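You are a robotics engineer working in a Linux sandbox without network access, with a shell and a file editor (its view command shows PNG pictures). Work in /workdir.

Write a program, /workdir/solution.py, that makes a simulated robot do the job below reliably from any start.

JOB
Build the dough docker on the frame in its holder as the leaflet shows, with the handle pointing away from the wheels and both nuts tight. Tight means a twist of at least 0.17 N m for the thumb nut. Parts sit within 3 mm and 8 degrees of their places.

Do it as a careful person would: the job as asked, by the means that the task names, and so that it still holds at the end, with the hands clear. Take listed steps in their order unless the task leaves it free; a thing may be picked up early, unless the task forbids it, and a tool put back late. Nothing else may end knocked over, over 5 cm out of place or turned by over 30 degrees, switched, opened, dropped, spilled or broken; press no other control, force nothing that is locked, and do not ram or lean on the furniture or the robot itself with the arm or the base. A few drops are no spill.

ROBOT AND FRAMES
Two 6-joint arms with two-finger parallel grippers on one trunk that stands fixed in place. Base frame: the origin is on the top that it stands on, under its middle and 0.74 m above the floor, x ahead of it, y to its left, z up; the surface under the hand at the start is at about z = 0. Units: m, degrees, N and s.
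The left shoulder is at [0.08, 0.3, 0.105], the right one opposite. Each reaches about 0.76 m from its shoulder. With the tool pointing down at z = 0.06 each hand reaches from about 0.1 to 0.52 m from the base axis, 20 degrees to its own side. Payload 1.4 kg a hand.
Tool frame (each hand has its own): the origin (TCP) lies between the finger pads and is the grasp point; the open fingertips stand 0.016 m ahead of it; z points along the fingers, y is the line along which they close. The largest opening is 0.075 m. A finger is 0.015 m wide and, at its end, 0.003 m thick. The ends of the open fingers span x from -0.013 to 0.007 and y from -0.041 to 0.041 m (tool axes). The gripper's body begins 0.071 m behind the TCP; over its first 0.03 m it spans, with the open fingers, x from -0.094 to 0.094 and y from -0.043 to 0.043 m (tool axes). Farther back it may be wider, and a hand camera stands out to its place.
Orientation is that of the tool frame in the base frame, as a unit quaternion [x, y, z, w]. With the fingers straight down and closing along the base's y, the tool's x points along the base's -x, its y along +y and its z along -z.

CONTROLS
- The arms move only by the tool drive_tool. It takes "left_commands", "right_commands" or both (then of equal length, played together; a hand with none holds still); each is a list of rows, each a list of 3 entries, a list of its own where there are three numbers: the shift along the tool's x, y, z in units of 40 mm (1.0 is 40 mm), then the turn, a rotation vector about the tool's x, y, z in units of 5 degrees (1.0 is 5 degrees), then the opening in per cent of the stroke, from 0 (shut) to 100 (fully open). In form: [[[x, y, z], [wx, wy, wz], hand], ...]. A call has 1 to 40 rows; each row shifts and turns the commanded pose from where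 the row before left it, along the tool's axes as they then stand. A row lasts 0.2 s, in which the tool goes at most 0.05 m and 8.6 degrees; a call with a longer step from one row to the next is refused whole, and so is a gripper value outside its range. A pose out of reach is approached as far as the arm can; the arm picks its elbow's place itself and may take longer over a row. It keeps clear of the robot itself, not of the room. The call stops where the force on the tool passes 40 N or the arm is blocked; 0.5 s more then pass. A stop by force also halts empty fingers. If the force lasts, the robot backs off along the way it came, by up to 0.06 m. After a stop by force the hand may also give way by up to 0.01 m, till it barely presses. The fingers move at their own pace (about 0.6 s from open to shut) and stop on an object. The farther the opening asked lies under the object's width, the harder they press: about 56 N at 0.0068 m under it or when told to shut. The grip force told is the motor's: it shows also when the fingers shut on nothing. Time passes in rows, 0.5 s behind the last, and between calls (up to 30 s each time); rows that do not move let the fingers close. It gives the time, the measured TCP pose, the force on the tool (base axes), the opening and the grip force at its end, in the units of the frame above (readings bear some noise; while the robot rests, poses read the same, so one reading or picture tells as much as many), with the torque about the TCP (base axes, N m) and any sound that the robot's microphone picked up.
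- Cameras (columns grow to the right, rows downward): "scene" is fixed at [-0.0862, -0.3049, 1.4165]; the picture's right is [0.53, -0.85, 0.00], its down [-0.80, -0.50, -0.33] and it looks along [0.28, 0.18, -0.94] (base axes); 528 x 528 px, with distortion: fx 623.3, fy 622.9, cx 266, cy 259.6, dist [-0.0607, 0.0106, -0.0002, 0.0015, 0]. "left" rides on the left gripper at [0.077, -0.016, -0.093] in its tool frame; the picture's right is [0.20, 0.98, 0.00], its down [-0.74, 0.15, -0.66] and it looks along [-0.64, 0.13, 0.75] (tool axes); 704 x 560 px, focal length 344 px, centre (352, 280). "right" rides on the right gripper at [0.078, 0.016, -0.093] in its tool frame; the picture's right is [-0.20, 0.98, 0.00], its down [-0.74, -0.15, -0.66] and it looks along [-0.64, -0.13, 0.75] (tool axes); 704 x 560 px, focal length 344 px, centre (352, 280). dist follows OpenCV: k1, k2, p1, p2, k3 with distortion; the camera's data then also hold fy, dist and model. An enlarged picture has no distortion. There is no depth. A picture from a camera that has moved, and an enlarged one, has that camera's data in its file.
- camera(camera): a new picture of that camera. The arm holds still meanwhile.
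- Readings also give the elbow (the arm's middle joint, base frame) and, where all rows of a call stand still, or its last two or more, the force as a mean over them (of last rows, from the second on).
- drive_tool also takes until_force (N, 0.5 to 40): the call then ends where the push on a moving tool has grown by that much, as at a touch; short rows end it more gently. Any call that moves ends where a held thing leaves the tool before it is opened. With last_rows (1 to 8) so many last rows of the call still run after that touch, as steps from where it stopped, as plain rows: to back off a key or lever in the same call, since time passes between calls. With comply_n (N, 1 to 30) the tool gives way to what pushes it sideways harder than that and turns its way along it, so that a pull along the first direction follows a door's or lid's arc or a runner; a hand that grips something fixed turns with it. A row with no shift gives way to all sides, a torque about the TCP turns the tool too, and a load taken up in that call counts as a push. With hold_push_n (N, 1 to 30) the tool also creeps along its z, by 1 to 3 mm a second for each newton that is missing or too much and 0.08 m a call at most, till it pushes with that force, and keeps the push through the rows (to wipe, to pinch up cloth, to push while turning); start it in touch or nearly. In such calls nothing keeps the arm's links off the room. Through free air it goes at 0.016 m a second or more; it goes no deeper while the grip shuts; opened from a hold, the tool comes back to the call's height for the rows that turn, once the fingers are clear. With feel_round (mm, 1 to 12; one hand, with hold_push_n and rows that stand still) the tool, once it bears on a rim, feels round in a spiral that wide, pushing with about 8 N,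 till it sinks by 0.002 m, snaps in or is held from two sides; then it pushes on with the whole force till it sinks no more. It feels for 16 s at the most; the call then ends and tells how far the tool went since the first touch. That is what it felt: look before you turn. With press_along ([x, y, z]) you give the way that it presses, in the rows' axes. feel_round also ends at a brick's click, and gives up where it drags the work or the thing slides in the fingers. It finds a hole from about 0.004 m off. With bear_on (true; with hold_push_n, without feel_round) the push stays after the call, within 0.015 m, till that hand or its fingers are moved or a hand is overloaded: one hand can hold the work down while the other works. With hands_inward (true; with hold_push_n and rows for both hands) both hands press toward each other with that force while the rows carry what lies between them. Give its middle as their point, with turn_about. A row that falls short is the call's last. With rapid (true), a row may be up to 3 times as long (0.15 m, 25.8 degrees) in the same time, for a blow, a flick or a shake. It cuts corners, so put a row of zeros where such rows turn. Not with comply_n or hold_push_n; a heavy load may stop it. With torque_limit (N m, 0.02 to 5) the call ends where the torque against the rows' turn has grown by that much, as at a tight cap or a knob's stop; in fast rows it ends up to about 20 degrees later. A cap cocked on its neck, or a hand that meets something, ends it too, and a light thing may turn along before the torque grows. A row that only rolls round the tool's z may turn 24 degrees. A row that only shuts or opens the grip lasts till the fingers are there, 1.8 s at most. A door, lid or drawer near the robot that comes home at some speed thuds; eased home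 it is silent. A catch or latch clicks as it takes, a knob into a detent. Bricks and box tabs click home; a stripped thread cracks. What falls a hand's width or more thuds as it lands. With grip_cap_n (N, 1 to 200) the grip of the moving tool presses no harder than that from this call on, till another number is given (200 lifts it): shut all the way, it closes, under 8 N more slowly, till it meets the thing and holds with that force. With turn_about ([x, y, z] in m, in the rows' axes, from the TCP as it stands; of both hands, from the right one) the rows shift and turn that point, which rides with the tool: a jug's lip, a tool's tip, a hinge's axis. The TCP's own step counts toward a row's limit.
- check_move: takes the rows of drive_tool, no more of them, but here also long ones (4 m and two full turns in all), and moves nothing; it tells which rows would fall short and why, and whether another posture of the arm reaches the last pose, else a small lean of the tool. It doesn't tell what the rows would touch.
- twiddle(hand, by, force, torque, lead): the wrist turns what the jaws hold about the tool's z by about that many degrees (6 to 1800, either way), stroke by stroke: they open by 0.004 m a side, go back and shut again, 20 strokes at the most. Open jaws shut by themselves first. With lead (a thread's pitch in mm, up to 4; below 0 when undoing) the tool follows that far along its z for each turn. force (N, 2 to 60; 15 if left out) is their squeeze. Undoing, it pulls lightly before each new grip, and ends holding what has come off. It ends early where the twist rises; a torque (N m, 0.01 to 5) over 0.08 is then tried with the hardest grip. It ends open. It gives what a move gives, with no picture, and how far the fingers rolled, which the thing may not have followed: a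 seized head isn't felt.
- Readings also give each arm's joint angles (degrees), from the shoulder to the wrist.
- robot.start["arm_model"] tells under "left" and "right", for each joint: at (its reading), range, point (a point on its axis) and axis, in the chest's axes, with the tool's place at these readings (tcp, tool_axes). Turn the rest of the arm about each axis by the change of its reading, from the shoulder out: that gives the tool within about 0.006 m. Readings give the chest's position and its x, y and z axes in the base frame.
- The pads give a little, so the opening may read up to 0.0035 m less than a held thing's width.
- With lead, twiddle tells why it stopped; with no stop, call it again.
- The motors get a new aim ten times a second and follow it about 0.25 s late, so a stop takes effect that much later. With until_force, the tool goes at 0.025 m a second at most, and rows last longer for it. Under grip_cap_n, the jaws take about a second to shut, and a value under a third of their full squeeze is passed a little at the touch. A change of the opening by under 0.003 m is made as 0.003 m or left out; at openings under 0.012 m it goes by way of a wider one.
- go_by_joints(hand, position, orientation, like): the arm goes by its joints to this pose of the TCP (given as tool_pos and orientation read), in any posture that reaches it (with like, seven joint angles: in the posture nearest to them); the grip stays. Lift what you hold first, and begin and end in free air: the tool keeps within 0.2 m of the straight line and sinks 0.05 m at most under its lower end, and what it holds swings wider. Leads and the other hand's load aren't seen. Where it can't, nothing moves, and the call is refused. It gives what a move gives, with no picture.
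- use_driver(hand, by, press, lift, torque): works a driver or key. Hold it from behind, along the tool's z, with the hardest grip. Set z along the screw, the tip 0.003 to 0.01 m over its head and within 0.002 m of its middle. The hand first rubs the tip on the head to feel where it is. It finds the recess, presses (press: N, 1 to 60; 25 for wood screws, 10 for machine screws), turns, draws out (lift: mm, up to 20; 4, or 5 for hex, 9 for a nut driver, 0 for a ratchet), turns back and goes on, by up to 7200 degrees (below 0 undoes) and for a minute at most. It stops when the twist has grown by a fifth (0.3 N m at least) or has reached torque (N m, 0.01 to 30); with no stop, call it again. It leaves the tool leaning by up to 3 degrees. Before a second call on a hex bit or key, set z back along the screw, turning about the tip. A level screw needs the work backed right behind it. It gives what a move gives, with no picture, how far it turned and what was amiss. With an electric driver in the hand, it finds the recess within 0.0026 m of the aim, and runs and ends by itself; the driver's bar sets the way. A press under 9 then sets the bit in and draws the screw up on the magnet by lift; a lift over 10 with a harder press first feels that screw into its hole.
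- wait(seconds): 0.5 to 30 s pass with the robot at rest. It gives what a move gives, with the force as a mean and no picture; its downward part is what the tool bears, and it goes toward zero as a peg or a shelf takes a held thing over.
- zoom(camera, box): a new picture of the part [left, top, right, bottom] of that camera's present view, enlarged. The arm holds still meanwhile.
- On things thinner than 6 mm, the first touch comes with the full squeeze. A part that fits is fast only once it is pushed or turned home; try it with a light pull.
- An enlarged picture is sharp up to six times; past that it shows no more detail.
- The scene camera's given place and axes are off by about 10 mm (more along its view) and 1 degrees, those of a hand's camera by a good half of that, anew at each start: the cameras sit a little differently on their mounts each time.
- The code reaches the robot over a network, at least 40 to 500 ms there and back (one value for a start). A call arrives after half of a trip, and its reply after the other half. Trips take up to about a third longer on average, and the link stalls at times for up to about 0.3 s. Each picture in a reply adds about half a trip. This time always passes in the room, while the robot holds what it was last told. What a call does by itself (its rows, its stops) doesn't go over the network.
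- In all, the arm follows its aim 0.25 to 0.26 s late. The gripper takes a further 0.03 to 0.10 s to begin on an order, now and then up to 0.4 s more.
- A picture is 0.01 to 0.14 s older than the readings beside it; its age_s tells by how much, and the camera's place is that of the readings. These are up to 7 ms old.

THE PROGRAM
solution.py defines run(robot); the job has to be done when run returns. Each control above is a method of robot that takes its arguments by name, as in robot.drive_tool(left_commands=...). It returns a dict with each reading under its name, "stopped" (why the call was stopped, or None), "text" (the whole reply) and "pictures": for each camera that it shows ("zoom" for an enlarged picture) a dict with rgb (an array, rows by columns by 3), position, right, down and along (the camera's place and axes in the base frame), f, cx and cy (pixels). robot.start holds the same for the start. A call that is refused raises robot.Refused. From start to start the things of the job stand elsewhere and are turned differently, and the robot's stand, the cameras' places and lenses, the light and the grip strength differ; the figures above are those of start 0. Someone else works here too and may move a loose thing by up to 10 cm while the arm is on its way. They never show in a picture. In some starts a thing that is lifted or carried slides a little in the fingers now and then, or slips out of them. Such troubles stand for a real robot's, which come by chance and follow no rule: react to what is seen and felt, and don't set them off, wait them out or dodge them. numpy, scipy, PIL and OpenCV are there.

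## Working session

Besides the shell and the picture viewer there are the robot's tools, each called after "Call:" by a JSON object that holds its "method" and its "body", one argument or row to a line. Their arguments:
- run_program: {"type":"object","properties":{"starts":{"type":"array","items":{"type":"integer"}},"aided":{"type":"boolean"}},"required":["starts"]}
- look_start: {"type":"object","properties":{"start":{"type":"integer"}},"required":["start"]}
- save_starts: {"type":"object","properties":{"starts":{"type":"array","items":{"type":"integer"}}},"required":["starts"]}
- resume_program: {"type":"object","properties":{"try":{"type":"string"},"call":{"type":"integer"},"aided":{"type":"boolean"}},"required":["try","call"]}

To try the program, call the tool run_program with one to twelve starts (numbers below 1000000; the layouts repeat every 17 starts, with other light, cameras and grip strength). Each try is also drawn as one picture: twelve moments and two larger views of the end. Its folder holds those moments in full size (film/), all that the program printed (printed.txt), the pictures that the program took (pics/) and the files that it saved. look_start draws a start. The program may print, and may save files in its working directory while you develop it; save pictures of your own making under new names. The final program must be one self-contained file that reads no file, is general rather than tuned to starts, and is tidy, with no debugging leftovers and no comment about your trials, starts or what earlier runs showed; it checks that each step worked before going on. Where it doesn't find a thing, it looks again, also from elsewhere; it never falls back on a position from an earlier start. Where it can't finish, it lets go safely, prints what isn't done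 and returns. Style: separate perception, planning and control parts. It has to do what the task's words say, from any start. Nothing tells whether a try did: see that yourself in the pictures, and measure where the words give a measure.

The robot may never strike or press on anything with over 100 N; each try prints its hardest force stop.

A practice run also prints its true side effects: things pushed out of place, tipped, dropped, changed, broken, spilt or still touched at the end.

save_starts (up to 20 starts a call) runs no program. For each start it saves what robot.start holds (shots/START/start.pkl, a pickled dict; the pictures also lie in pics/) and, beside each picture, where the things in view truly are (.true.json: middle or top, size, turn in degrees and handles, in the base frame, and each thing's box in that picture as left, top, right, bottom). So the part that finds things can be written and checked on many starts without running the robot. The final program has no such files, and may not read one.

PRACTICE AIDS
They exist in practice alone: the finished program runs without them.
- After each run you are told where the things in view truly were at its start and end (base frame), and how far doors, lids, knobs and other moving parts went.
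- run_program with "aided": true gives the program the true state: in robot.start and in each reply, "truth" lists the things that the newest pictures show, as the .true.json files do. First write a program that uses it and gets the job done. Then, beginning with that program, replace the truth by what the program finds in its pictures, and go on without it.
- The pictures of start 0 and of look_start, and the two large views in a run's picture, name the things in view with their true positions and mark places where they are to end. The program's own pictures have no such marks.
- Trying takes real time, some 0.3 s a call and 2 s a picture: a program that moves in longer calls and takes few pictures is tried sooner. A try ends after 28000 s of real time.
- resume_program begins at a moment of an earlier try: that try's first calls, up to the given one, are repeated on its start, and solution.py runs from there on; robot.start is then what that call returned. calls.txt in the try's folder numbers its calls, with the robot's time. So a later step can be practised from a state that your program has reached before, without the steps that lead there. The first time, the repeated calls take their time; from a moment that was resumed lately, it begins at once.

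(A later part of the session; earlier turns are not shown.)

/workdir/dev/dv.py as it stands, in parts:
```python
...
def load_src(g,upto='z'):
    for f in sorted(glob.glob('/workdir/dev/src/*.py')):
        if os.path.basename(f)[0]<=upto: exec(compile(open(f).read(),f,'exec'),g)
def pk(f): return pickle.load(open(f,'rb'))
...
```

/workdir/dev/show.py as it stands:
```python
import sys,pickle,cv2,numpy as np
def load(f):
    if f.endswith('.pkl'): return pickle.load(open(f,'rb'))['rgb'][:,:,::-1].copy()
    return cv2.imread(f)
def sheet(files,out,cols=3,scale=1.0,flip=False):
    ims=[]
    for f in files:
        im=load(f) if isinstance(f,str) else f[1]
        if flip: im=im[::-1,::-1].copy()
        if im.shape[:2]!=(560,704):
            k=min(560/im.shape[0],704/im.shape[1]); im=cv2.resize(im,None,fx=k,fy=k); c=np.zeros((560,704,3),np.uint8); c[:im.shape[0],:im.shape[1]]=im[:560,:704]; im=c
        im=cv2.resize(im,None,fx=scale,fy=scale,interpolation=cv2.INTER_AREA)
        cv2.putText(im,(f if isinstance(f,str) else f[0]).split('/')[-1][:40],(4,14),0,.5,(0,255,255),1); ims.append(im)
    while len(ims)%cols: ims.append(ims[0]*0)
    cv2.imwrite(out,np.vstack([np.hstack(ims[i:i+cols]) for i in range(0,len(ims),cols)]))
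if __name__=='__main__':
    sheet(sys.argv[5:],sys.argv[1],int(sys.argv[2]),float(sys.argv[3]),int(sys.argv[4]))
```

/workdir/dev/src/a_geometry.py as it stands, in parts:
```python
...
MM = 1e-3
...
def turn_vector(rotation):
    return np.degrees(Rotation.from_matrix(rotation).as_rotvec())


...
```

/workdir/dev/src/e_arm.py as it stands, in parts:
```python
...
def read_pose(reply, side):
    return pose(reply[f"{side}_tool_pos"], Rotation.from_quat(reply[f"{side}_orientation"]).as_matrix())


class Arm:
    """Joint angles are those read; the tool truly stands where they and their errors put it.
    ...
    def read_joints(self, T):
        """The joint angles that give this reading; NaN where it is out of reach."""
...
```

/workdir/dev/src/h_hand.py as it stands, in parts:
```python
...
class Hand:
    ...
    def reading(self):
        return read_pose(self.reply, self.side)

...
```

Call:
{"method": "run_program", "body": {
  "starts": [0,7,15],
  "aided": true
}}

```text
start 0: the program ran to its end; ended at 205 s after 184 calls; force stops 0; side effects: none; picture: runs/017_start0/film.png
truly, at the start (base frame, m): docker wheel middle [0.524, -0.135, 0.007], turned 58.0 degrees; spacer ring middle [0.41, 0.391, 0.005], turned -180.0 degrees; docker wheel middle [0.266, 0.417, 0.007], turned 150.0 degrees; spacer ring middle [0.305, 0.243, 0.005], turned 13.0 degrees; docker wheel middle [0.233, 0.193, 0.007], turned 3.0 degrees; spacer ring middle [0.366, 0.233, 0.005], turned -22.0 degrees; docker wheel middle [0.312, 0.147, 0.007], turned -101.0 degrees; spacer ring middle [0.312, 0.311, 0.005], turned 64.0 degrees; docker wheel middle [0.445, 0.131, 0.007], turned -150.0 degrees; long sleeve middle [0.366, -0.412, 0.021], turned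 -48.0 degrees; long sleeve middle [0.593, -0.406, 0.021], turned -81.0 degrees; docker handle middle [0.405, -0.136, 0.013], turned 98.0 degrees; top link middle [0.345, -0.22, 0.016], turned -90.0 degrees; thumb nut middle [0.501, -0.296, 0.009], turned 165.0 degrees; thumb nut middle [0.287, -0.088, 0.009], turned 102.0 degrees; docker frame middle [0.45, -0.01, 0.081], turned -90.0 degrees
truly, at the end (base frame, m): docker wheel middle [0.524, -0.135, 0.007], turned 58.0 degrees; spacer ring middle [0.41, 0.391, 0.005], turned -180.0 degrees; docker wheel middle [0.266, 0.417, 0.007], turned 150.0 degrees; spacer ring middle [0.305, 0.243, 0.005], turned 13.0 degrees; docker wheel middle [0.233, 0.193, 0.007], turned 3.0 degrees; spacer ring middle [0.366, 0.233, 0.005], turned -22.0 degrees; docker wheel middle [0.312, 0.147, 0.007], turned -101.0 degrees; spacer ring middle [0.312, 0.311, 0.005], turned 64.0 degrees; docker wheel middle [0.445, 0.131, 0.007], turned -150.0 degrees; long sleeve middle [0.366, -0.412, 0.021], turned -48.0 degrees; long sleeve middle [0.593, -0.406, 0.021], turned -81.0 degrees; docker handle middle [0.405, -0.136, 0.013], turned 98.0 degrees; top link middle [0.345, -0.22, 0.016], turned -90.0 degrees; thumb nut middle [0.287, -0.088, 0.009], turned 102.0 degrees; leaflet middle [0.688, -0.044, 0.133], turned -90.0 degrees; docker frame middle [0.45, -0.01, 0.081], turned -90.0 degrees

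start 7: the program ran to its end; ended at 219 s after 184 calls; force stops 0; side effects: none; picture: runs/017_start7/film.png
truly, at the start (base frame, m): docker wheel middle [0.326, -0.026, 0.007], turned -68.0 degrees; spacer ring middle [0.455, 0.113, 0.005], turned -121.0 degrees; docker wheel middle [0.303, 0.062, 0.007], turned 95.0 degrees; spacer ring middle [0.402, -0.166, 0.005], turned 108.0 degrees; docker wheel middle [0.696, 0.224, 0.007], turned 121.0 degrees; spacer ring middle [0.365, 0.243, 0.005], turned -80.0 degrees; docker wheel middle [0.478, 0.248, 0.007], turned -1.0 degrees; spacer ring middle [0.177, 0.115, 0.005], turned 168.0 degrees; docker wheel middle [0.443, 0.425, 0.007], turned 18.0 degrees; long sleeve middle [0.532, -0.004, 0.021], turned 61.0 degrees; long sleeve middle [0.362, -0.546, 0.021], turned 24.0 degrees; docker handle middle [0.2, -0.032, 0.013], turned 27.0 degrees; top link middle [0.345, -0.27, 0.016], turned -90.0 degrees; thumb nut middle [0.529, -0.282, 0.009], turned -69.0 degrees; thumb nut middle [0.266, -0.255, 0.009], turned 20.0 degrees; docker frame middle [0.45, -0.06, 0.081], turned -90.0 degrees
truly, at the end (base frame, m): docker wheel middle [0.326, -0.026, 0.007], turned -68.0 degrees; spacer ring middle [0.455, 0.113, 0.005], turned -121.0 degrees; docker wheel middle [0.303, 0.062, 0.007], turned 95.0 degrees; spacer ring middle [0.402, -0.166, 0.005], turned 108.0 degrees; docker wheel middle [0.696, 0.224, 0.007], turned 121.0 degrees; spacer ring middle [0.365, 0.243, 0.005], turned -80.0 degrees; docker wheel middle [0.478, 0.248, 0.007], turned -1.0 degrees; spacer ring middle [0.177, 0.115, 0.005], turned 168.0 degrees; docker wheel middle [0.443, 0.425, 0.007], turned 18.0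 degrees; long sleeve middle [0.532, -0.004, 0.021], turned 61.0 degrees; long sleeve middle [0.362, -0.546, 0.021], turned 24.0 degrees; docker handle middle [0.2, -0.032, 0.013], turned 27.0 degrees; top link middle [0.345, -0.27, 0.016], turned -90.0 degrees; thumb nut middle [0.529, -0.282, 0.009], turned -69.0 degrees; thumb nut middle [0.266, -0.255, 0.009], turned 20.0 degrees; leaflet middle [0.675, -0.086, 0.133], turned -89.0 degrees

start 15: the program ran to its end; ended at 266 s after 184 calls; force stops 0; side effects: none; picture: runs/017_start15/film.png
truly, at the start (base frame, m): docker wheel middle [0.513, 0.299, 0.007], turned -109.0 degrees; spacer ring middle [0.411, -0.09, 0.005], turned -76.0 degrees; docker wheel middle [0.17, 0.218, 0.007], turned 180.0 degrees; spacer ring middle [0.521, 0.233, 0.005], turned 122.0 degrees; docker wheel middle [0.23, 0.121, 0.007], turned 172.0 degrees; spacer ring middle [0.47, 0.218, 0.005], turned 34.0 degrees; docker wheel middle [0.351, 0.034, 0.007], turned 3.0 degrees; spacer ring middle [0.175, 0.398, 0.005], turned -102.0 degrees; docker wheel middle [0.327, 0.569, 0.007], turned -78.0 degrees; long sleeve middle [0.424, -0.225, 0.021], turned -98.0 degrees; long sleeve middle [0.18, -0.139, 0.021], turned -26.0 degrees; docker handle middle [0.5, -0.095, 0.013], turned 132.0 degrees; top link middle [0.345, -0.12, 0.016], turned -90.0 degrees; thumb nut middle [0.534, -0.215, 0.009], turned -71.0 degrees; thumb nut middle [0.269, -0.175, 0.009], turned -146.0 degrees; docker frame middle [0.45, 0.09, 0.081], turned -90.0 degrees
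truly, at the end (base frame, m): docker wheel middle [0.513, 0.299, 0.007], turned -109.0 degrees; spacer ring middle [0.411, -0.09, 0.005], turned -76.0 degrees; docker wheel middle [0.17, 0.218, 0.007], turned 180.0 degrees; spacer ring middle [0.521, 0.233, 0.005], turned 122.0 degrees; docker wheel middle [0.23, 0.121, 0.007], turned 172.0 degrees; spacer ring middle [0.47, 0.218, 0.005], turned 34.0 degrees; docker wheel middle [0.351, 0.034, 0.007], turned 3.0 degrees; spacer ring middle [0.175, 0.398, 0.005], turned -102.0 degrees; docker wheel middle [0.327, 0.569, 0.007], turned -78.0 degrees; long sleeve middle [0.424, -0.225, 0.021], turned -98.0 degrees; long sleeve middle [0.18, -0.139, 0.021], turned -26.0 degrees; docker handle middle [0.5, -0.095, 0.013], turned 132.0 degrees; top link middle [0.345, -0.12, 0.016], turned -90.0 degrees; thumb nut middle [0.534, -0.215, 0.009], turned -71.0 degrees; thumb nut middle [0.269, -0.175, 0.009], turned -146.0 degrees; leaflet middle [0.676, 0.114, 0.133], turned -91.0 degrees
```

```bash
cd /workdir/dev; export OMP_NUM_THREADS=1; cat > t24.py <<'E'
from dv import *
ims=[]
W,H=260,170
canvas=np.full((H*6,W*6,3),255,np.uint8)
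for r,(s,a) in enumerate([(s,a) for s in (0,7,15) for a in (0,1)]):
    d=pk(f'../runs/017_start{s}/friction.pkl'); C=np.array([x[1][a] for x in d]); Q=np.array([x[2][a] for x in d]); L=C-Q
    dQ=np.diff(Q,axis=0,prepend=Q[:1]); dC=np.diff(C,axis=0,prepend=C[:1])
    print(s,a)
    for p in range(4):
        i=slice(46*p+1,46*p+46); row=[]
        for j in range(6):
            up=L[i,j][dQ[i,j]>.15]; dn=L[i,j][dQ[i,j]<-.15]
            row.append('%5.2f %4.2f %4.2f'%((up.mean()+dn.mean())/2,(up.mean()-dn.mean())/2,np.concatenate([up-up.mean(),dn-dn.mean()]).std()))
            for x,y in zip(dQ[i,j],L[i,j]-(up.mean()+dn.mean())/2):
                cv2.circle(canvas,(int(W*j+W/2+np.clip(x*50,-125,125)),int(H*r+H/2-np.clip(y*100,-80,80))),2,[(255,0,0),(0,160,0),(0,0,255),(0,0,0)][p],-1)
            cv2.rectangle(canvas,(W*j,H*r),(W*j+W,H*r+H),(180,180,180))
        print('  ',' | '.join(row))
cv2.imwrite('/tmp/s.png',canvas)
E
python t24.py
```

```text
0 0
   -0.01 0.10 0.15 |  0.00 0.14 0.15 | -0.10 0.18 0.20 |  0.09 0.17 0.24 |  0.04 0.15 0.18 | -0.06 0.11 0.19
    0.06 0.12 0.15 |  0.10 0.27 0.19 | -0.06 0.08 0.30 | -0.01 0.17 0.32 |  0.04 0.20 0.24 |  0.00 0.17 0.16
    0.01 0.11 0.16 | -0.06 0.15 0.26 |  0.03 -0.02 0.38 | -0.14 0.02 0.40 | -0.00 0.26 0.16 | -0.04 0.05 0.23
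    0.01 0.12 0.09 |  0.02 0.35 0.22 |  0.04 0.02 0.42 | -0.10 0.03 0.35 |  0.04 0.15 0.19 |  0.00 0.22 0.13
0 1
    0.23 0.12 0.18 | -0.18 0.19 0.20 |  0.06 0.22 0.17 | -0.02 0.22 0.18 | -0.21 0.18 0.21 |  0.24 0.13 0.22
    0.19 0.20 0.17 |  0.02 0.20 0.19 | -0.03 0.05 0.30 | -0.04 0.12 0.29 | -0.19 0.24 0.22 |  0.14 0.22 0.19
    0.23 0.10 0.14 | -0.23 0.28 0.19 |  0.17 0.07 0.34 | -0.05 0.14 0.53 | -0.05 0.28 0.15 |  0.37 0.12 0.27
    0.17 0.11 0.11 |  0.06 0.31 0.29 | -0.23 -0.06 0.39 |  0.17 0.02 0.27 | -0.19 0.14 0.22 |  0.16 0.18 0.11
7 0
    0.17 0.11 0.15 |  0.05 0.25 0.19 | -0.09 0.20 0.17 | -0.04 0.19 0.19 | -0.12 0.16 0.16 |  0.23 0.08 0.15
    0.02 0.14 0.17 | -0.03 0.31 0.19 |  0.02 0.14 0.27 | -0.18 0.11 0.23 | -0.12 0.16 0.21 |  0.15 0.18 0.16
   -0.07 0.14 0.10 | -0.01 0.22 0.18 | -0.01 0.14 0.25 |  0.03 0.13 0.27 | -0.03 0.25 0.15 |  0.20 0.16 0.23
   -0.00 0.16 0.11 |  0.03 0.38 0.18 | -0.08 0.00 0.23 |  0.00 0.05 0.28 | -0.10 0.14 0.15 |  0.12 0.15 0.14
7 1
    0.17 0.12 0.14 |  0.01 0.13 0.18 | -0.12 0.19 0.18 |  0.01 0.19 0.19 | -0.05 0.15 0.16 |  0.08 0.17 0.18
    0.13 0.16 0.14 | -0.08 0.23 0.19 | -0.01 0.05 0.23 | -0.03 0.16 0.26 | -0.01 0.17 0.18 |  0.03 0.22 0.16
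    0.11 0.13 0.10 | -0.04 0.18 0.19 |  0.01 0.04 0.27 |  0.01 0.04 0.27 |  0.09 0.26 0.14 |  0.09 0.09 0.24
    0.16 0.15 0.09 |  0.31 0.28 0.21 | -0.52 0.05 0.29 |  0.27 0.17 0.35 |  0.04 0.13 0.18 |  0.09 0.19 0.16
15 0
   -0.02 0.07 0.22 |  0.14 0.11 0.16 | -0.16 0.16 0.16 |  0.12 0.15 0.18 | -0.04 0.15 0.23 |  0.03 0.14 0.20
   -0.04 0.11 0.11 |  0.15 0.31 0.14 | -0.27 0.12 0.27 |  0.11 0.16 0.29 | -0.10 0.14 0.16 |  0.04 0.14 0.17
   -0.15 0.14 0.14 |  0.07 0.25 0.20 | -0.12 0.10 0.25 |  0.06 0.10 0.30 | -0.05 0.28 0.12 | -0.04 0.11 0.23
   -0.06 0.11 0.12 |  0.16 0.36 0.23 | -0.27 -0.06 0.31 |  0.08 0.10 0.32 | -0.03 0.13 0.18 | -0.03 0.16 0.17
15 1
    0.27 0.10 0.18 | -0.00 0.16 0.17 | -0.10 0.15 0.20 |  0.17 0.25 0.18 | -0.04 0.12 0.18 |  0.20 0.14 0.17
    0.15 0.15 0.14 |  0.07 0.26 0.22 | -0.19 0.03 0.23 |  0.21 0.23 0.25 | -0.03 0.17 0.22 |  0.16 0.19 0.17
    0.20 0.14 0.11 | -0.08 0.23 0.26 | -0.05 0.04 0.23 | -0.11 0.04 0.23 |  0.01 0.24 0.13 |  0.32 0.17 0.20
    0.18 0.11 0.15 |  0.17 0.31 0.24 | -0.24 0.00 0.29 |  0.14 0.11 0.32 | -0.16 0.13 0.23 |  0.20 0.20 0.15
```

View /tmp/s.png

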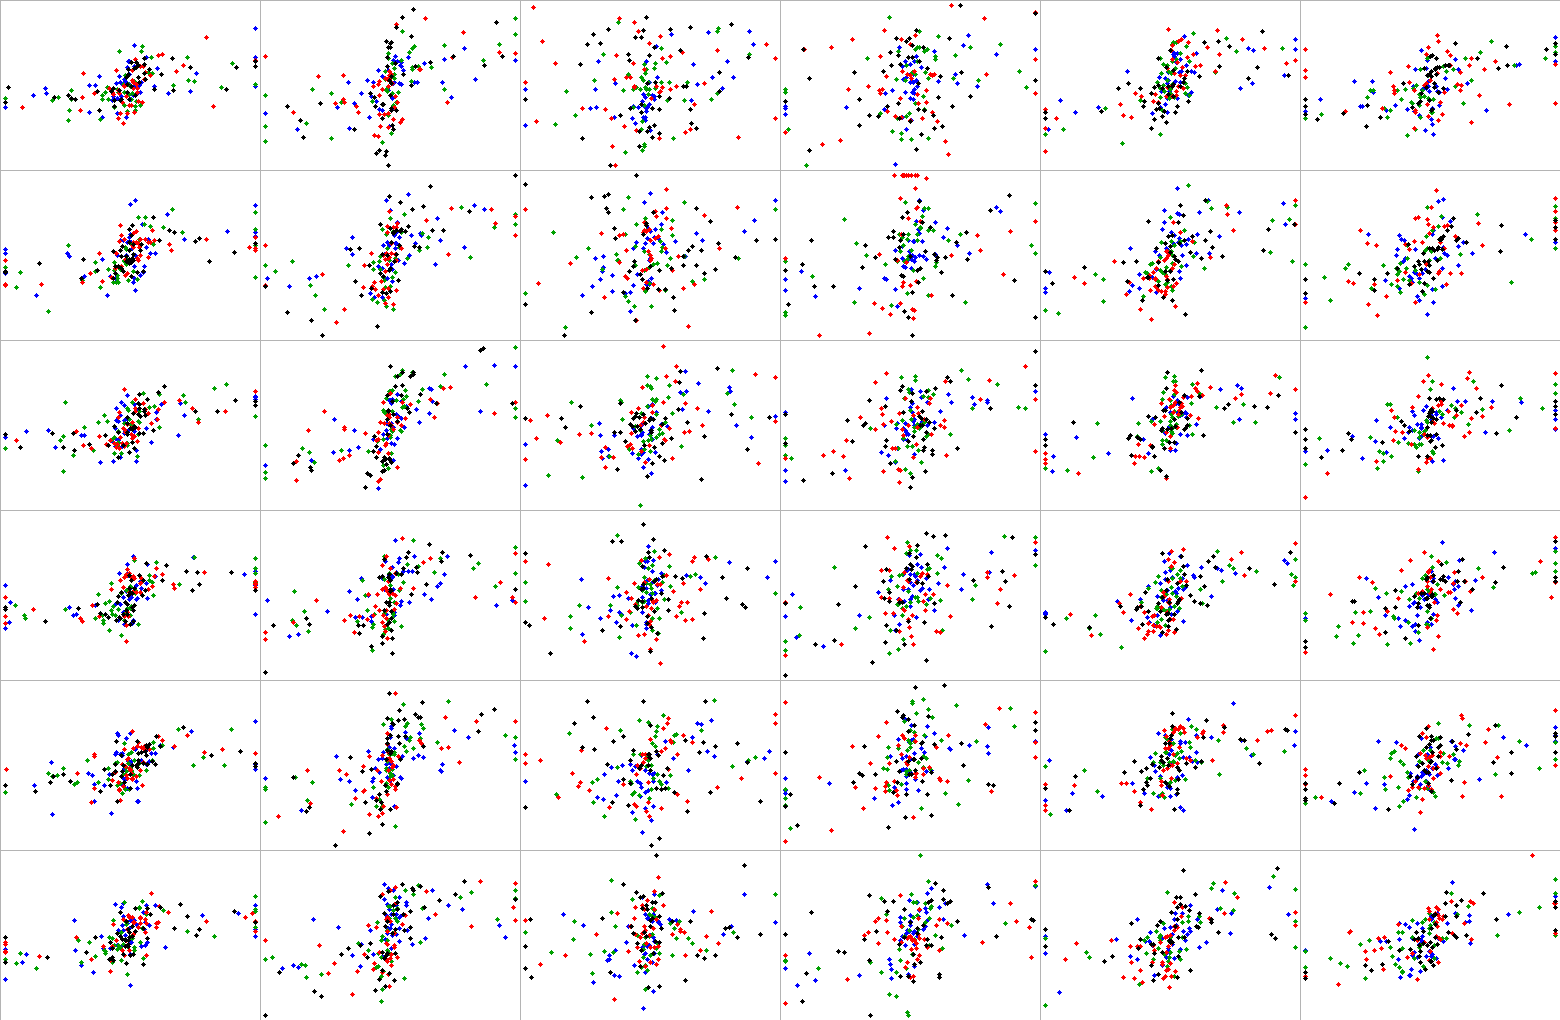

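```bash
cd /workdir/dev; export OMP_NUM_THREADS=1; cat > t25.py <<'E'
from dv import *
load_src(globals(),'e')
for s in (0,7,15):
    st=pk(f'../runs/017_start{s}/start.pkl'); d=pk(f'../runs/017_start{s}/friction.pkl')
    for a,side in enumerate(('left','right')):
        arm=Arm(side,st); C=np.array([x[1][a] for x in d]); Q=np.array([x[2][a] for x in d])
        for p in (1,3):
            i=slice(46*p+1,46*p+46); TC,TQ=arm.reading(C[i]),arm.reading(Q[i])
            E=np.array([np.concatenate([(c-q)[:3,3]/MM,turn_vector(c[:3,:3]@q[:3,:3].T)]) for c,q in zip(TC,TQ)])
            S=np.tanh(np.diff(C,axis=0,prepend=C[:1])[i]/.3); X=np.column_stack([S,np.ones(45)]); R=E-X@np.linalg.lstsq(X,E,rcond=None)[0]
            print(s,side,p,'mean',E.mean(0),'std',E.std(0),'res',R.std(0))
# joint readings against the pose readings
st=pk('../shots/0/start.pkl'); arm=Arm('left',st); D=[]
for f in sorted(glob.glob('../runs/007_start0/left_[sft][0-9].pkl')):
    r=pk(f)['readings']; j=np.array(r['left_joint angles']); D.append(arm.read_joints(read_pose(r,'left'))-j[[0,1,3,4,5,6]]*1); print(j,arm.read_joints(read_pose(r,'left')),r['left_orientation'],r['left_tool_pos'])
E
python t25.py
```

```text
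0 left 1 mean [ 0.5   0.07 -0.23  0.05  0.    0.09] std [1.24 1.2  1.8  0.28 0.3  0.21] res [0.66 0.81 1.08 0.16 0.17 0.14]
0 left 3 mean [ 0.06  0.38 -0.08  0.04 -0.03  0.02] std [0.99 1.39 3.21 0.19 0.42 0.27] res [0.73 0.73 1.81 0.11 0.25 0.15]
0 right 1 mean [-0.13  0.56  0.85 -0.06 -0.19 -0.04] std [0.9  1.52 2.16 0.3  0.37 0.31] res [0.61 0.86 1.2  0.15 0.2  0.16]
0 right 3 mean [ 0.22  1.23  0.38 -0.02 -0.   -0.08] std [1.05 1.5  2.8  0.22 0.38 0.23] res [0.78 0.93 1.75 0.12 0.21 0.14]
7 left 1 mean [ 0.32 -0.2  -0.48  0.02  0.02 -0.13] std [1.18 1.22 1.56 0.3  0.3  0.26] res [0.6  0.87 0.93 0.18 0.17 0.14]
7 left 3 mean [ 0.31 -0.14  0.44  0.03 -0.07 -0.16] std [1.09 1.79 3.29 0.19 0.43 0.28] res [0.77 0.83 1.61 0.12 0.24 0.14]
7 right 1 mean [-0.38  0.47  0.85  0.04 -0.12  0.08] std [0.9  1.43 2.25 0.28 0.39 0.26] res [0.49 0.71 1.08 0.16 0.2  0.14]
7 right 3 mean [0.65 1.4  0.25 0.08 0.06 0.08] std [0.98 1.64 2.8  0.22 0.38 0.23] res [0.52 0.94 1.55 0.13 0.2  0.14]
15 left 1 mean [ 0.02 -0.67 -0.09  0.01  0.16 -0.1 ] std [1.02 1.12 1.88 0.26 0.32 0.22] res [0.48 0.83 1.06 0.14 0.2  0.13]
15 left 3 mean [ 0.55 -0.56 -0.57 -0.01  0.07 -0.06] std [0.82 1.6  3.71 0.22 0.47 0.26] res [0.62 1.06 2.25 0.13 0.28 0.15]
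15 right 1 mean [-0.27  0.75  0.74  0.04 -0.01  0.02] std [0.95 1.35 2.11 0.31 0.42 0.3 ] res [0.54 0.62 0.96 0.18 0.22 0.15]
15 right 3 mean [ 0.19  1.36 -0.67  0.04  0.12 -0.05] std [1.07 1.55 3.37 0.26 0.41 0.22] res [0.71 0.92 1.71 0.14 0.27 0.15]
[38.4 17.1  0.  69.8 72.7 90.2 -0.1] [-38.41  17.09  69.77  72.7    0.16   0.07] [0.324, 0.929, -0.057, 0.168] [0.3594, 0.0633, 0.1902]
[38.8 13.4  0.  77.6 54.4 90.   0.3] [-38.81  13.39  77.56  54.34  -0.03  -0.28] [0.315, 0.901, -0.1, 0.281] [0.3932, 0.0317, 0.1952]
[38.7 17.9  0.  74.8 45.5 90.1  0.3] [-38.65  17.89  74.77  45.46   0.01  -0.27] [0.307, 0.882, -0.119, 0.337] [0.4319, 0.0024, 0.1966]
[ 46.9  27.1   0.   61.2  60.3 124.5  43.1] [-46.88  27.06  61.22  60.28  34.5  -43.1 ] [-0.05, 0.922, 0.019, 0.385] [0.4353, 0.001, 0.1961]
[ 30.5  27.2   0.   61.5  60.8  56.4 -43. ] [-30.57  27.19  61.48  60.77 -33.51  43.03] [0.614, 0.694, -0.249, 0.281] [0.4334, 0.0019, 0.1918]
[37.9  3.1  0.  99.3 22.5 88.9 -0.2] [-37.91   3.04  99.31  22.43  -0.99   0.2 ] [0.293, 0.836, -0.157, 0.436] [0.4201, 0.0162, 0.2017]
[-5.   7.9  0.  86.  66.7 89.4 -1.6] [ 5.    7.91 86.02 66.72 -0.53  1.53] [-0.029, 0.985, 0.005, 0.168] [0.4018, 0.3295, 0.1683]
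[-7.  -1.2  0.  95.2 80.  89.6 -2.2] [ 6.99 -1.19 95.21 80.04 -0.48  2.15] [-0.042, 0.998, 0.0, 0.052] [0.3025, 0.33, 0.1681]
[-35.3  -4.7   0.  103.4  81.5  90.2 -90.4] [ 35.38  -4.69 103.33  81.57   0.15  90.51] [0.463, 0.887, -0.001, -0.002] [0.2375, 0.4805, 0.1505]
[ 11.9 -13.1   0.  110.   83.   90.2 -83.4] [-11.81 -13.09 110.03  82.99   0.09  83.38] [0.738, 0.674, 0.001, 0.0] [0.2706, 0.3009, 0.1519]
[35.5  2.6  0.  91.2 81.7 89.9  0.7] [-35.5    2.61  91.21  81.65  -0.21  -0.67] [0.299, 0.953, -0.014, 0.037] [0.2675, 0.1507, 0.1693]
[ 59.8  -3.5   0.  102.6  80.8  90.2  -4.7] [-59.79  -3.55 102.59  80.81   0.21   4.73] [0.534, 0.846, 0.001, 0.002] [0.1703, 0.1191, 0.1489]
[-28.4  -4.3   0.  116.9  55.   62.4 -65.3] [ 28.45  -4.27 116.9   55.09 -27.57  65.37] [0.33, 0.908, -0.086, 0.244] [0.3284, 0.3981, 0.0911]
[-21.1  22.    0.   90.2  40.1  63.2 -39.6] [ 21.08  21.94  90.24  40.   -26.92  39.58] [0.207, 0.923, -0.077, 0.316] [0.496, 0.4141, 0.0894]
[  8.5  -6.    0.  121.4  41.6 117.3  48. ] [ -8.55  -6.01 121.33  41.69  27.28 -47.91] [-0.365, 0.881, 0.112, 0.28] [0.3685, 0.3014, 0.0876]
```

```bash
cd /workdir/dev; export OMP_NUM_THREADS=1; cat > t26.py <<'E'
from dv import *
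from scipy.optimize import least_squares
def play(C,h):
    q=C[0].copy(); out=[]
    for c in C:
        q=np.clip(q,c-h,c+h); out.append(q)
    return np.array(out)
for s in (0,7):
  d=pk(f'../runs/017_start{s}/friction.pkl')
  for a in (0,1):
    C=np.array([x[1][a] for x in d]); Q=np.array([x[2][a] for x in d]); R=np.zeros_like(C); hs=[]
    for p in range(4):
        i=slice(46*p,46*p+46); H=np.arange(0,.7,.02); e=np.array([(Q[i]-play(C[i],h))[1:].std(0) for h in H]); h=H[e.argmin(0)]; r=Q[i]-play(C[i],h); R[i]=r-r[1:].mean(0); R[46*p]=0
        print(s,a,p,'h',h,'res',e.min(0))
    print('corr joints\n',np.corrcoef(R.T)); dC=np.diff(C,axis=0,prepend=C[:1]); dC[::46]=0
    print('lag1',[np.corrcoef(R[1:,j],R[:-1,j])[0,1].round(2) for j in range(6)],'step',[np.corrcoef(np.clip(dC[:,j],-1,1),R[:,j])[0,1].round(2) for j in range(6)])
    for j in range(6):
        P=np.arange(.3,8,.002); pw=np.zeros(len(P))
        for p in range(4):
            i=slice(46*p,46*p+46); pw+=np.abs(np.exp(2j*np.pi*Q[i,j][None]/P[:,None])@R[i,j])**2/46*2
        k=pw.argmax(); print('  j',j,'period %.2f expl %.2f'%(P[k],pw[k]/(R[:,j]**2).sum()),end='')
    print()
d=pk('../runs/017_start0/friction.pkl'); C=np.array([x[1][0] for x in d]); Q=np.array([x[2][0] for x in d])
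print(np.hstack([np.diff(C,axis=0)[46:64],np.diff(Q,axis=0)[46:64],(C-Q)[47:65]]))
E
python t26.py
```

```text
0 0 0 h [0.1  0.18 0.18 0.16 0.16 0.14] res [0.16 0.15 0.2  0.19 0.16 0.19]
0 0 1 h [0.16 0.28 0.08 0.34 0.3  0.2 ] res [0.13 0.16 0.29 0.2  0.17 0.14]
0 0 2 h [0.18 0.16 0.08 0.16 0.28 0.12] res [0.15 0.22 0.37 0.37 0.14 0.2 ]
0 0 3 h [0.12 0.38 0.04 0.2  0.18 0.22] res [0.08 0.23 0.42 0.33 0.16 0.11]
corr joints
 [[ 1.    0.22 -0.2   0.35 -0.5   0.39]
 [ 0.22  1.   -0.7   0.61 -0.12  0.24]
 [-0.2  -0.7   1.   -0.79  0.04 -0.17]
 [ 0.35  0.61 -0.79  1.   -0.11  0.26]
 [-0.5  -0.12  0.04 -0.11  1.   -0.33]
 [ 0.39  0.24 -0.17  0.26 -0.33  1.  ]]
lag1 [np.float64(0.45), np.float64(0.39), np.float64(0.43), np.float64(0.43), np.float64(0.3), np.float64(0.29)] step [np.float64(0.02), np.float64(-0.13), np.float64(-0.11), np.float64(-0.04), np.float64(-0.13), np.float64(-0.05)]
  j 0 period 0.95 expl 0.16  j 1 period 0.47 expl 0.12  j 2 period 0.74 expl 0.13  j 3 period 1.01 expl 0.11  j 4 period 0.87 expl 0.10  j 5 period 1.97 expl 0.13
0 1 0 h [0.22 0.22 0.28 0.28 0.28 0.16] res [0.16 0.18 0.16 0.15 0.16 0.2 ]
0 1 1 h [0.2  0.24 0.16 0.18 0.26 0.26] res [0.15 0.16 0.26 0.25 0.18 0.17]
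0 1 2 h [0.16 0.3  0.12 0.68 0.28 0.28] res [0.11 0.16 0.29 0.76 0.15 0.22]
0 1 3 h [0.12 0.34 0.06 0.14 0.2  0.2 ] res [0.11 0.22 0.38 0.29 0.16 0.1 ]
corr joints
 [[ 1.   -0.03  0.11 -0.02 -0.51  0.49]
 [-0.03  1.   -0.69  0.31  0.07 -0.09]
 [ 0.11 -0.69  1.   -0.38 -0.11  0.09]
 [-0.02  0.31 -0.38  1.    0.02 -0.02]
 [-0.51  0.07 -0.11  0.02  1.   -0.38]
 [ 0.49 -0.09  0.09 -0.02 -0.38  1.  ]]
lag1 [np.float64(0.23), np.float64(0.34), np.float64(0.22), np.float64(0.63), np.float64(0.1), np.float64(0.17)] step [np.float64(0.04), np.float64(-0.14), np.float64(-0.05), np.float64(0.03), np.float64(-0.12), np.float64(-0.04)]
  j 0 period 0.94 expl 0.14  j 1 period 3.13 expl 0.19  j 2 period 2.80 expl 0.16  j 3 period 1.71 expl 0.28  j 4 period 6.45 expl 0.11  j 5 period 0.53 expl 0.11
7 0 0 h [0.12 0.2  0.2  0.2  0.16 0.12] res [0.14 0.17 0.15 0.15 0.15 0.13]
7 0 1 h [0.18 0.32 0.18 0.26 0.22 0.2 ] res [0.14 0.17 0.23 0.18 0.17 0.17]
7 0 2 h [0.18 0.2  0.2  0.14 0.28 0.22] res [0.09 0.16 0.21 0.24 0.12 0.2 ]
7 0 3 h [0.16 0.4  0.06 0.18 0.2  0.16] res [0.11 0.13 0.22 0.25 0.16 0.11]
corr joints
 [[ 1.    0.03 -0.03 -0.01 -0.54  0.31]
 [ 0.03  1.   -0.62  0.33 -0.    0.21]
 [-0.03 -0.62  1.   -0.64 -0.03 -0.2 ]
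 [-0.01  0.33 -0.64  1.    0.06  0.19]
 [-0.54 -0.   -0.03  0.06  1.   -0.3 ]
 [ 0.31  0.21 -0.2   0.19 -0.3   1.  ]]
lag1 [np.float64(0.35), np.float64(0.31), np.float64(0.13), np.float64(0.13), np.float64(0.22), np.float64(0.14)] step [np.float64(-0.05), np.float64(-0.23), np.float64(-0.12), np.float64(-0.14), np.float64(-0.12), np.float64(-0.1)]
  j 0 period 4.82 expl 0.16  j 1 period 2.53 expl 0.18  j 2 period 0.94 expl 0.12  j 3 period 1.36 expl 0.17  j 4 period 3.19 expl 0.16  j 5 period 1.12 expl 0.14
7 1 0 h [0.12 0.16 0.22 0.2  0.22 0.16] res [0.15 0.17 0.16 0.15 0.12 0.17]
7 1 1 h [0.18 0.24 0.18 0.24 0.22 0.26] res [0.11 0.15 0.18 0.22 0.15 0.14]
7 1 2 h [0.18 0.24 0.14 0.2  0.3  0.12] res [0.11 0.14 0.24 0.21 0.14 0.21]
7 1 3 h [0.2  0.32 0.06 0.24 0.2  0.2 ] res [0.09 0.13 0.3  0.31 0.15 0.14]
corr joints
 [[ 1.   -0.1   0.16 -0.07 -0.41  0.35]
 [-0.1   1.   -0.56  0.47  0.02 -0.13]
 [ 0.16 -0.56  1.   -0.67 -0.1   0.05]
 [-0.07  0.47 -0.67  1.    0.18 -0.09]
 [-0.41  0.02 -0.1   0.18  1.   -0.33]
 [ 0.35 -0.13  0.05 -0.09 -0.33  1.  ]]
lag1 [np.float64(0.26), np.float64(0.18), np.float64(0.29), np.float64(0.19), np.float64(0.23), np.float64(0.13)] step [np.float64(-0.0), np.float64(-0.11), np.float64(-0.07), np.float64(-0.15), np.float64(0.01), np.float64(-0.13)]
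  j 0 period 0.43 expl 0.14  j 1 period 0.39 expl 0.11  j 2 period 7.97 expl 0.15  j 3 period 2.51 expl 0.16  j 4 period 1.12 expl 0.15  j 5 period 0.31 expl 0.13
[[ 0.04  1.97 -1.93  1.5  -0.17  2.26 -0.12  1.86 -1.88  0.92  0.01  1.68  0.06  0.35 -0.46  0.28 -0.04  0.19]
 [-1.55 -3.78  2.7   2.02  1.67 -0.42 -1.43 -3.11  2.    2.18  1.13 -0.12 -0.06 -0.31  0.24  0.12  0.5  -0.11]
 [-0.46  0.88 -0.64  2.17 -0.24 -4.5  -0.43  0.43 -0.43  2.33  0.3  -4.28 -0.09  0.14  0.04 -0.04 -0.04 -0.33]
 [-1.09 -0.75 -0.08  0.19  0.41 -0.2  -1.18 -0.14 -0.09  0.27  0.35 -0.36  0.01 -0.47  0.05 -0.12  0.01 -0.18]
 [-0.64  0.06 -1.85 -0.21 -0.2  -0.86 -0.55 -0.35 -1.67 -0.19 -0.18 -0.79 -0.08 -0.06 -0.12 -0.15 -0.   -0.25]
 [-0.51  0.42  1.14  0.23  0.19  1.12 -0.55  0.05  1.22 -0.24  0.03  0.82 -0.05  0.31 -0.21  0.32  0.16  0.04]
 [ 0.   -0.35  0.03  0.22 -0.06  0.18 -0.01  0.06 -0.07  0.18  0.05 -0.05 -0.03 -0.1  -0.11  0.36  0.04  0.27]
 [-0.21  0.12 -0.08  0.68  0.46 -0.05 -0.23 -0.05 -0.03  0.57  0.06  0.29 -0.02  0.07 -0.16  0.47  0.45 -0.07]
 [-0.12 -0.09  0.17  0.03  0.1   0.15 -0.11 -0.06  0.1   0.14  0.08 -0.02 -0.02  0.04 -0.09  0.36  0.47  0.1 ]
 [ 0.71  2.67  0.57 -3.93 -3.   -0.13  0.25  2.2   0.69 -3.48 -2.13 -0.18  0.44  0.51 -0.22 -0.09 -0.41  0.15]
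 [ 1.05 -4.7   0.36 -2.66 -3.83  1.18  1.15 -4.2   0.36 -2.69 -3.78  1.    0.34  0.   -0.22 -0.05 -0.46  0.33]
 [ 0.27 -1.5   1.42  0.48  0.82  2.24  0.22 -1.56  1.35  0.31  0.29  2.3   0.39  0.06 -0.15  0.12  0.07  0.27]
 [ 0.15  0.86 -0.49 -0.29  0.5  -1.65  0.36  0.45 -0.53  0.38  0.22 -1.25  0.18  0.46 -0.12 -0.55  0.35 -0.13]
 [-0.44 -0.82 -1.02 -0.33 -0.33 -0.38 -0.12  0.03 -1.12 -0.58 -0.06 -0.18 -0.14 -0.39 -0.02 -0.3   0.08 -0.32]
 [-1.39  1.21 -0.66  1.01  0.94  0.16 -1.24  0.4  -0.17  0.19  0.46 -0.02 -0.29  0.43 -0.51  0.52  0.56 -0.14]
 [ 0.24  0.43 -0.1   0.26 -0.2  -0.22  0.1   0.58 -0.33  0.51  0.31 -0.33 -0.16  0.29 -0.28  0.27  0.05 -0.03]
 [ 0.07 -0.14 -0.29  0.11  0.07 -0.28  0.11 -0.09 -0.15  0.16 -0.19 -0.19 -0.2   0.24 -0.42  0.22  0.3  -0.12]
 [ 0.24  0.14  0.3   0.03 -0.32 -0.09  0.   -0.04  0.47 -0.4  -0.18  0.05  0.04  0.42 -0.59  0.66  0.16 -0.27]]
```

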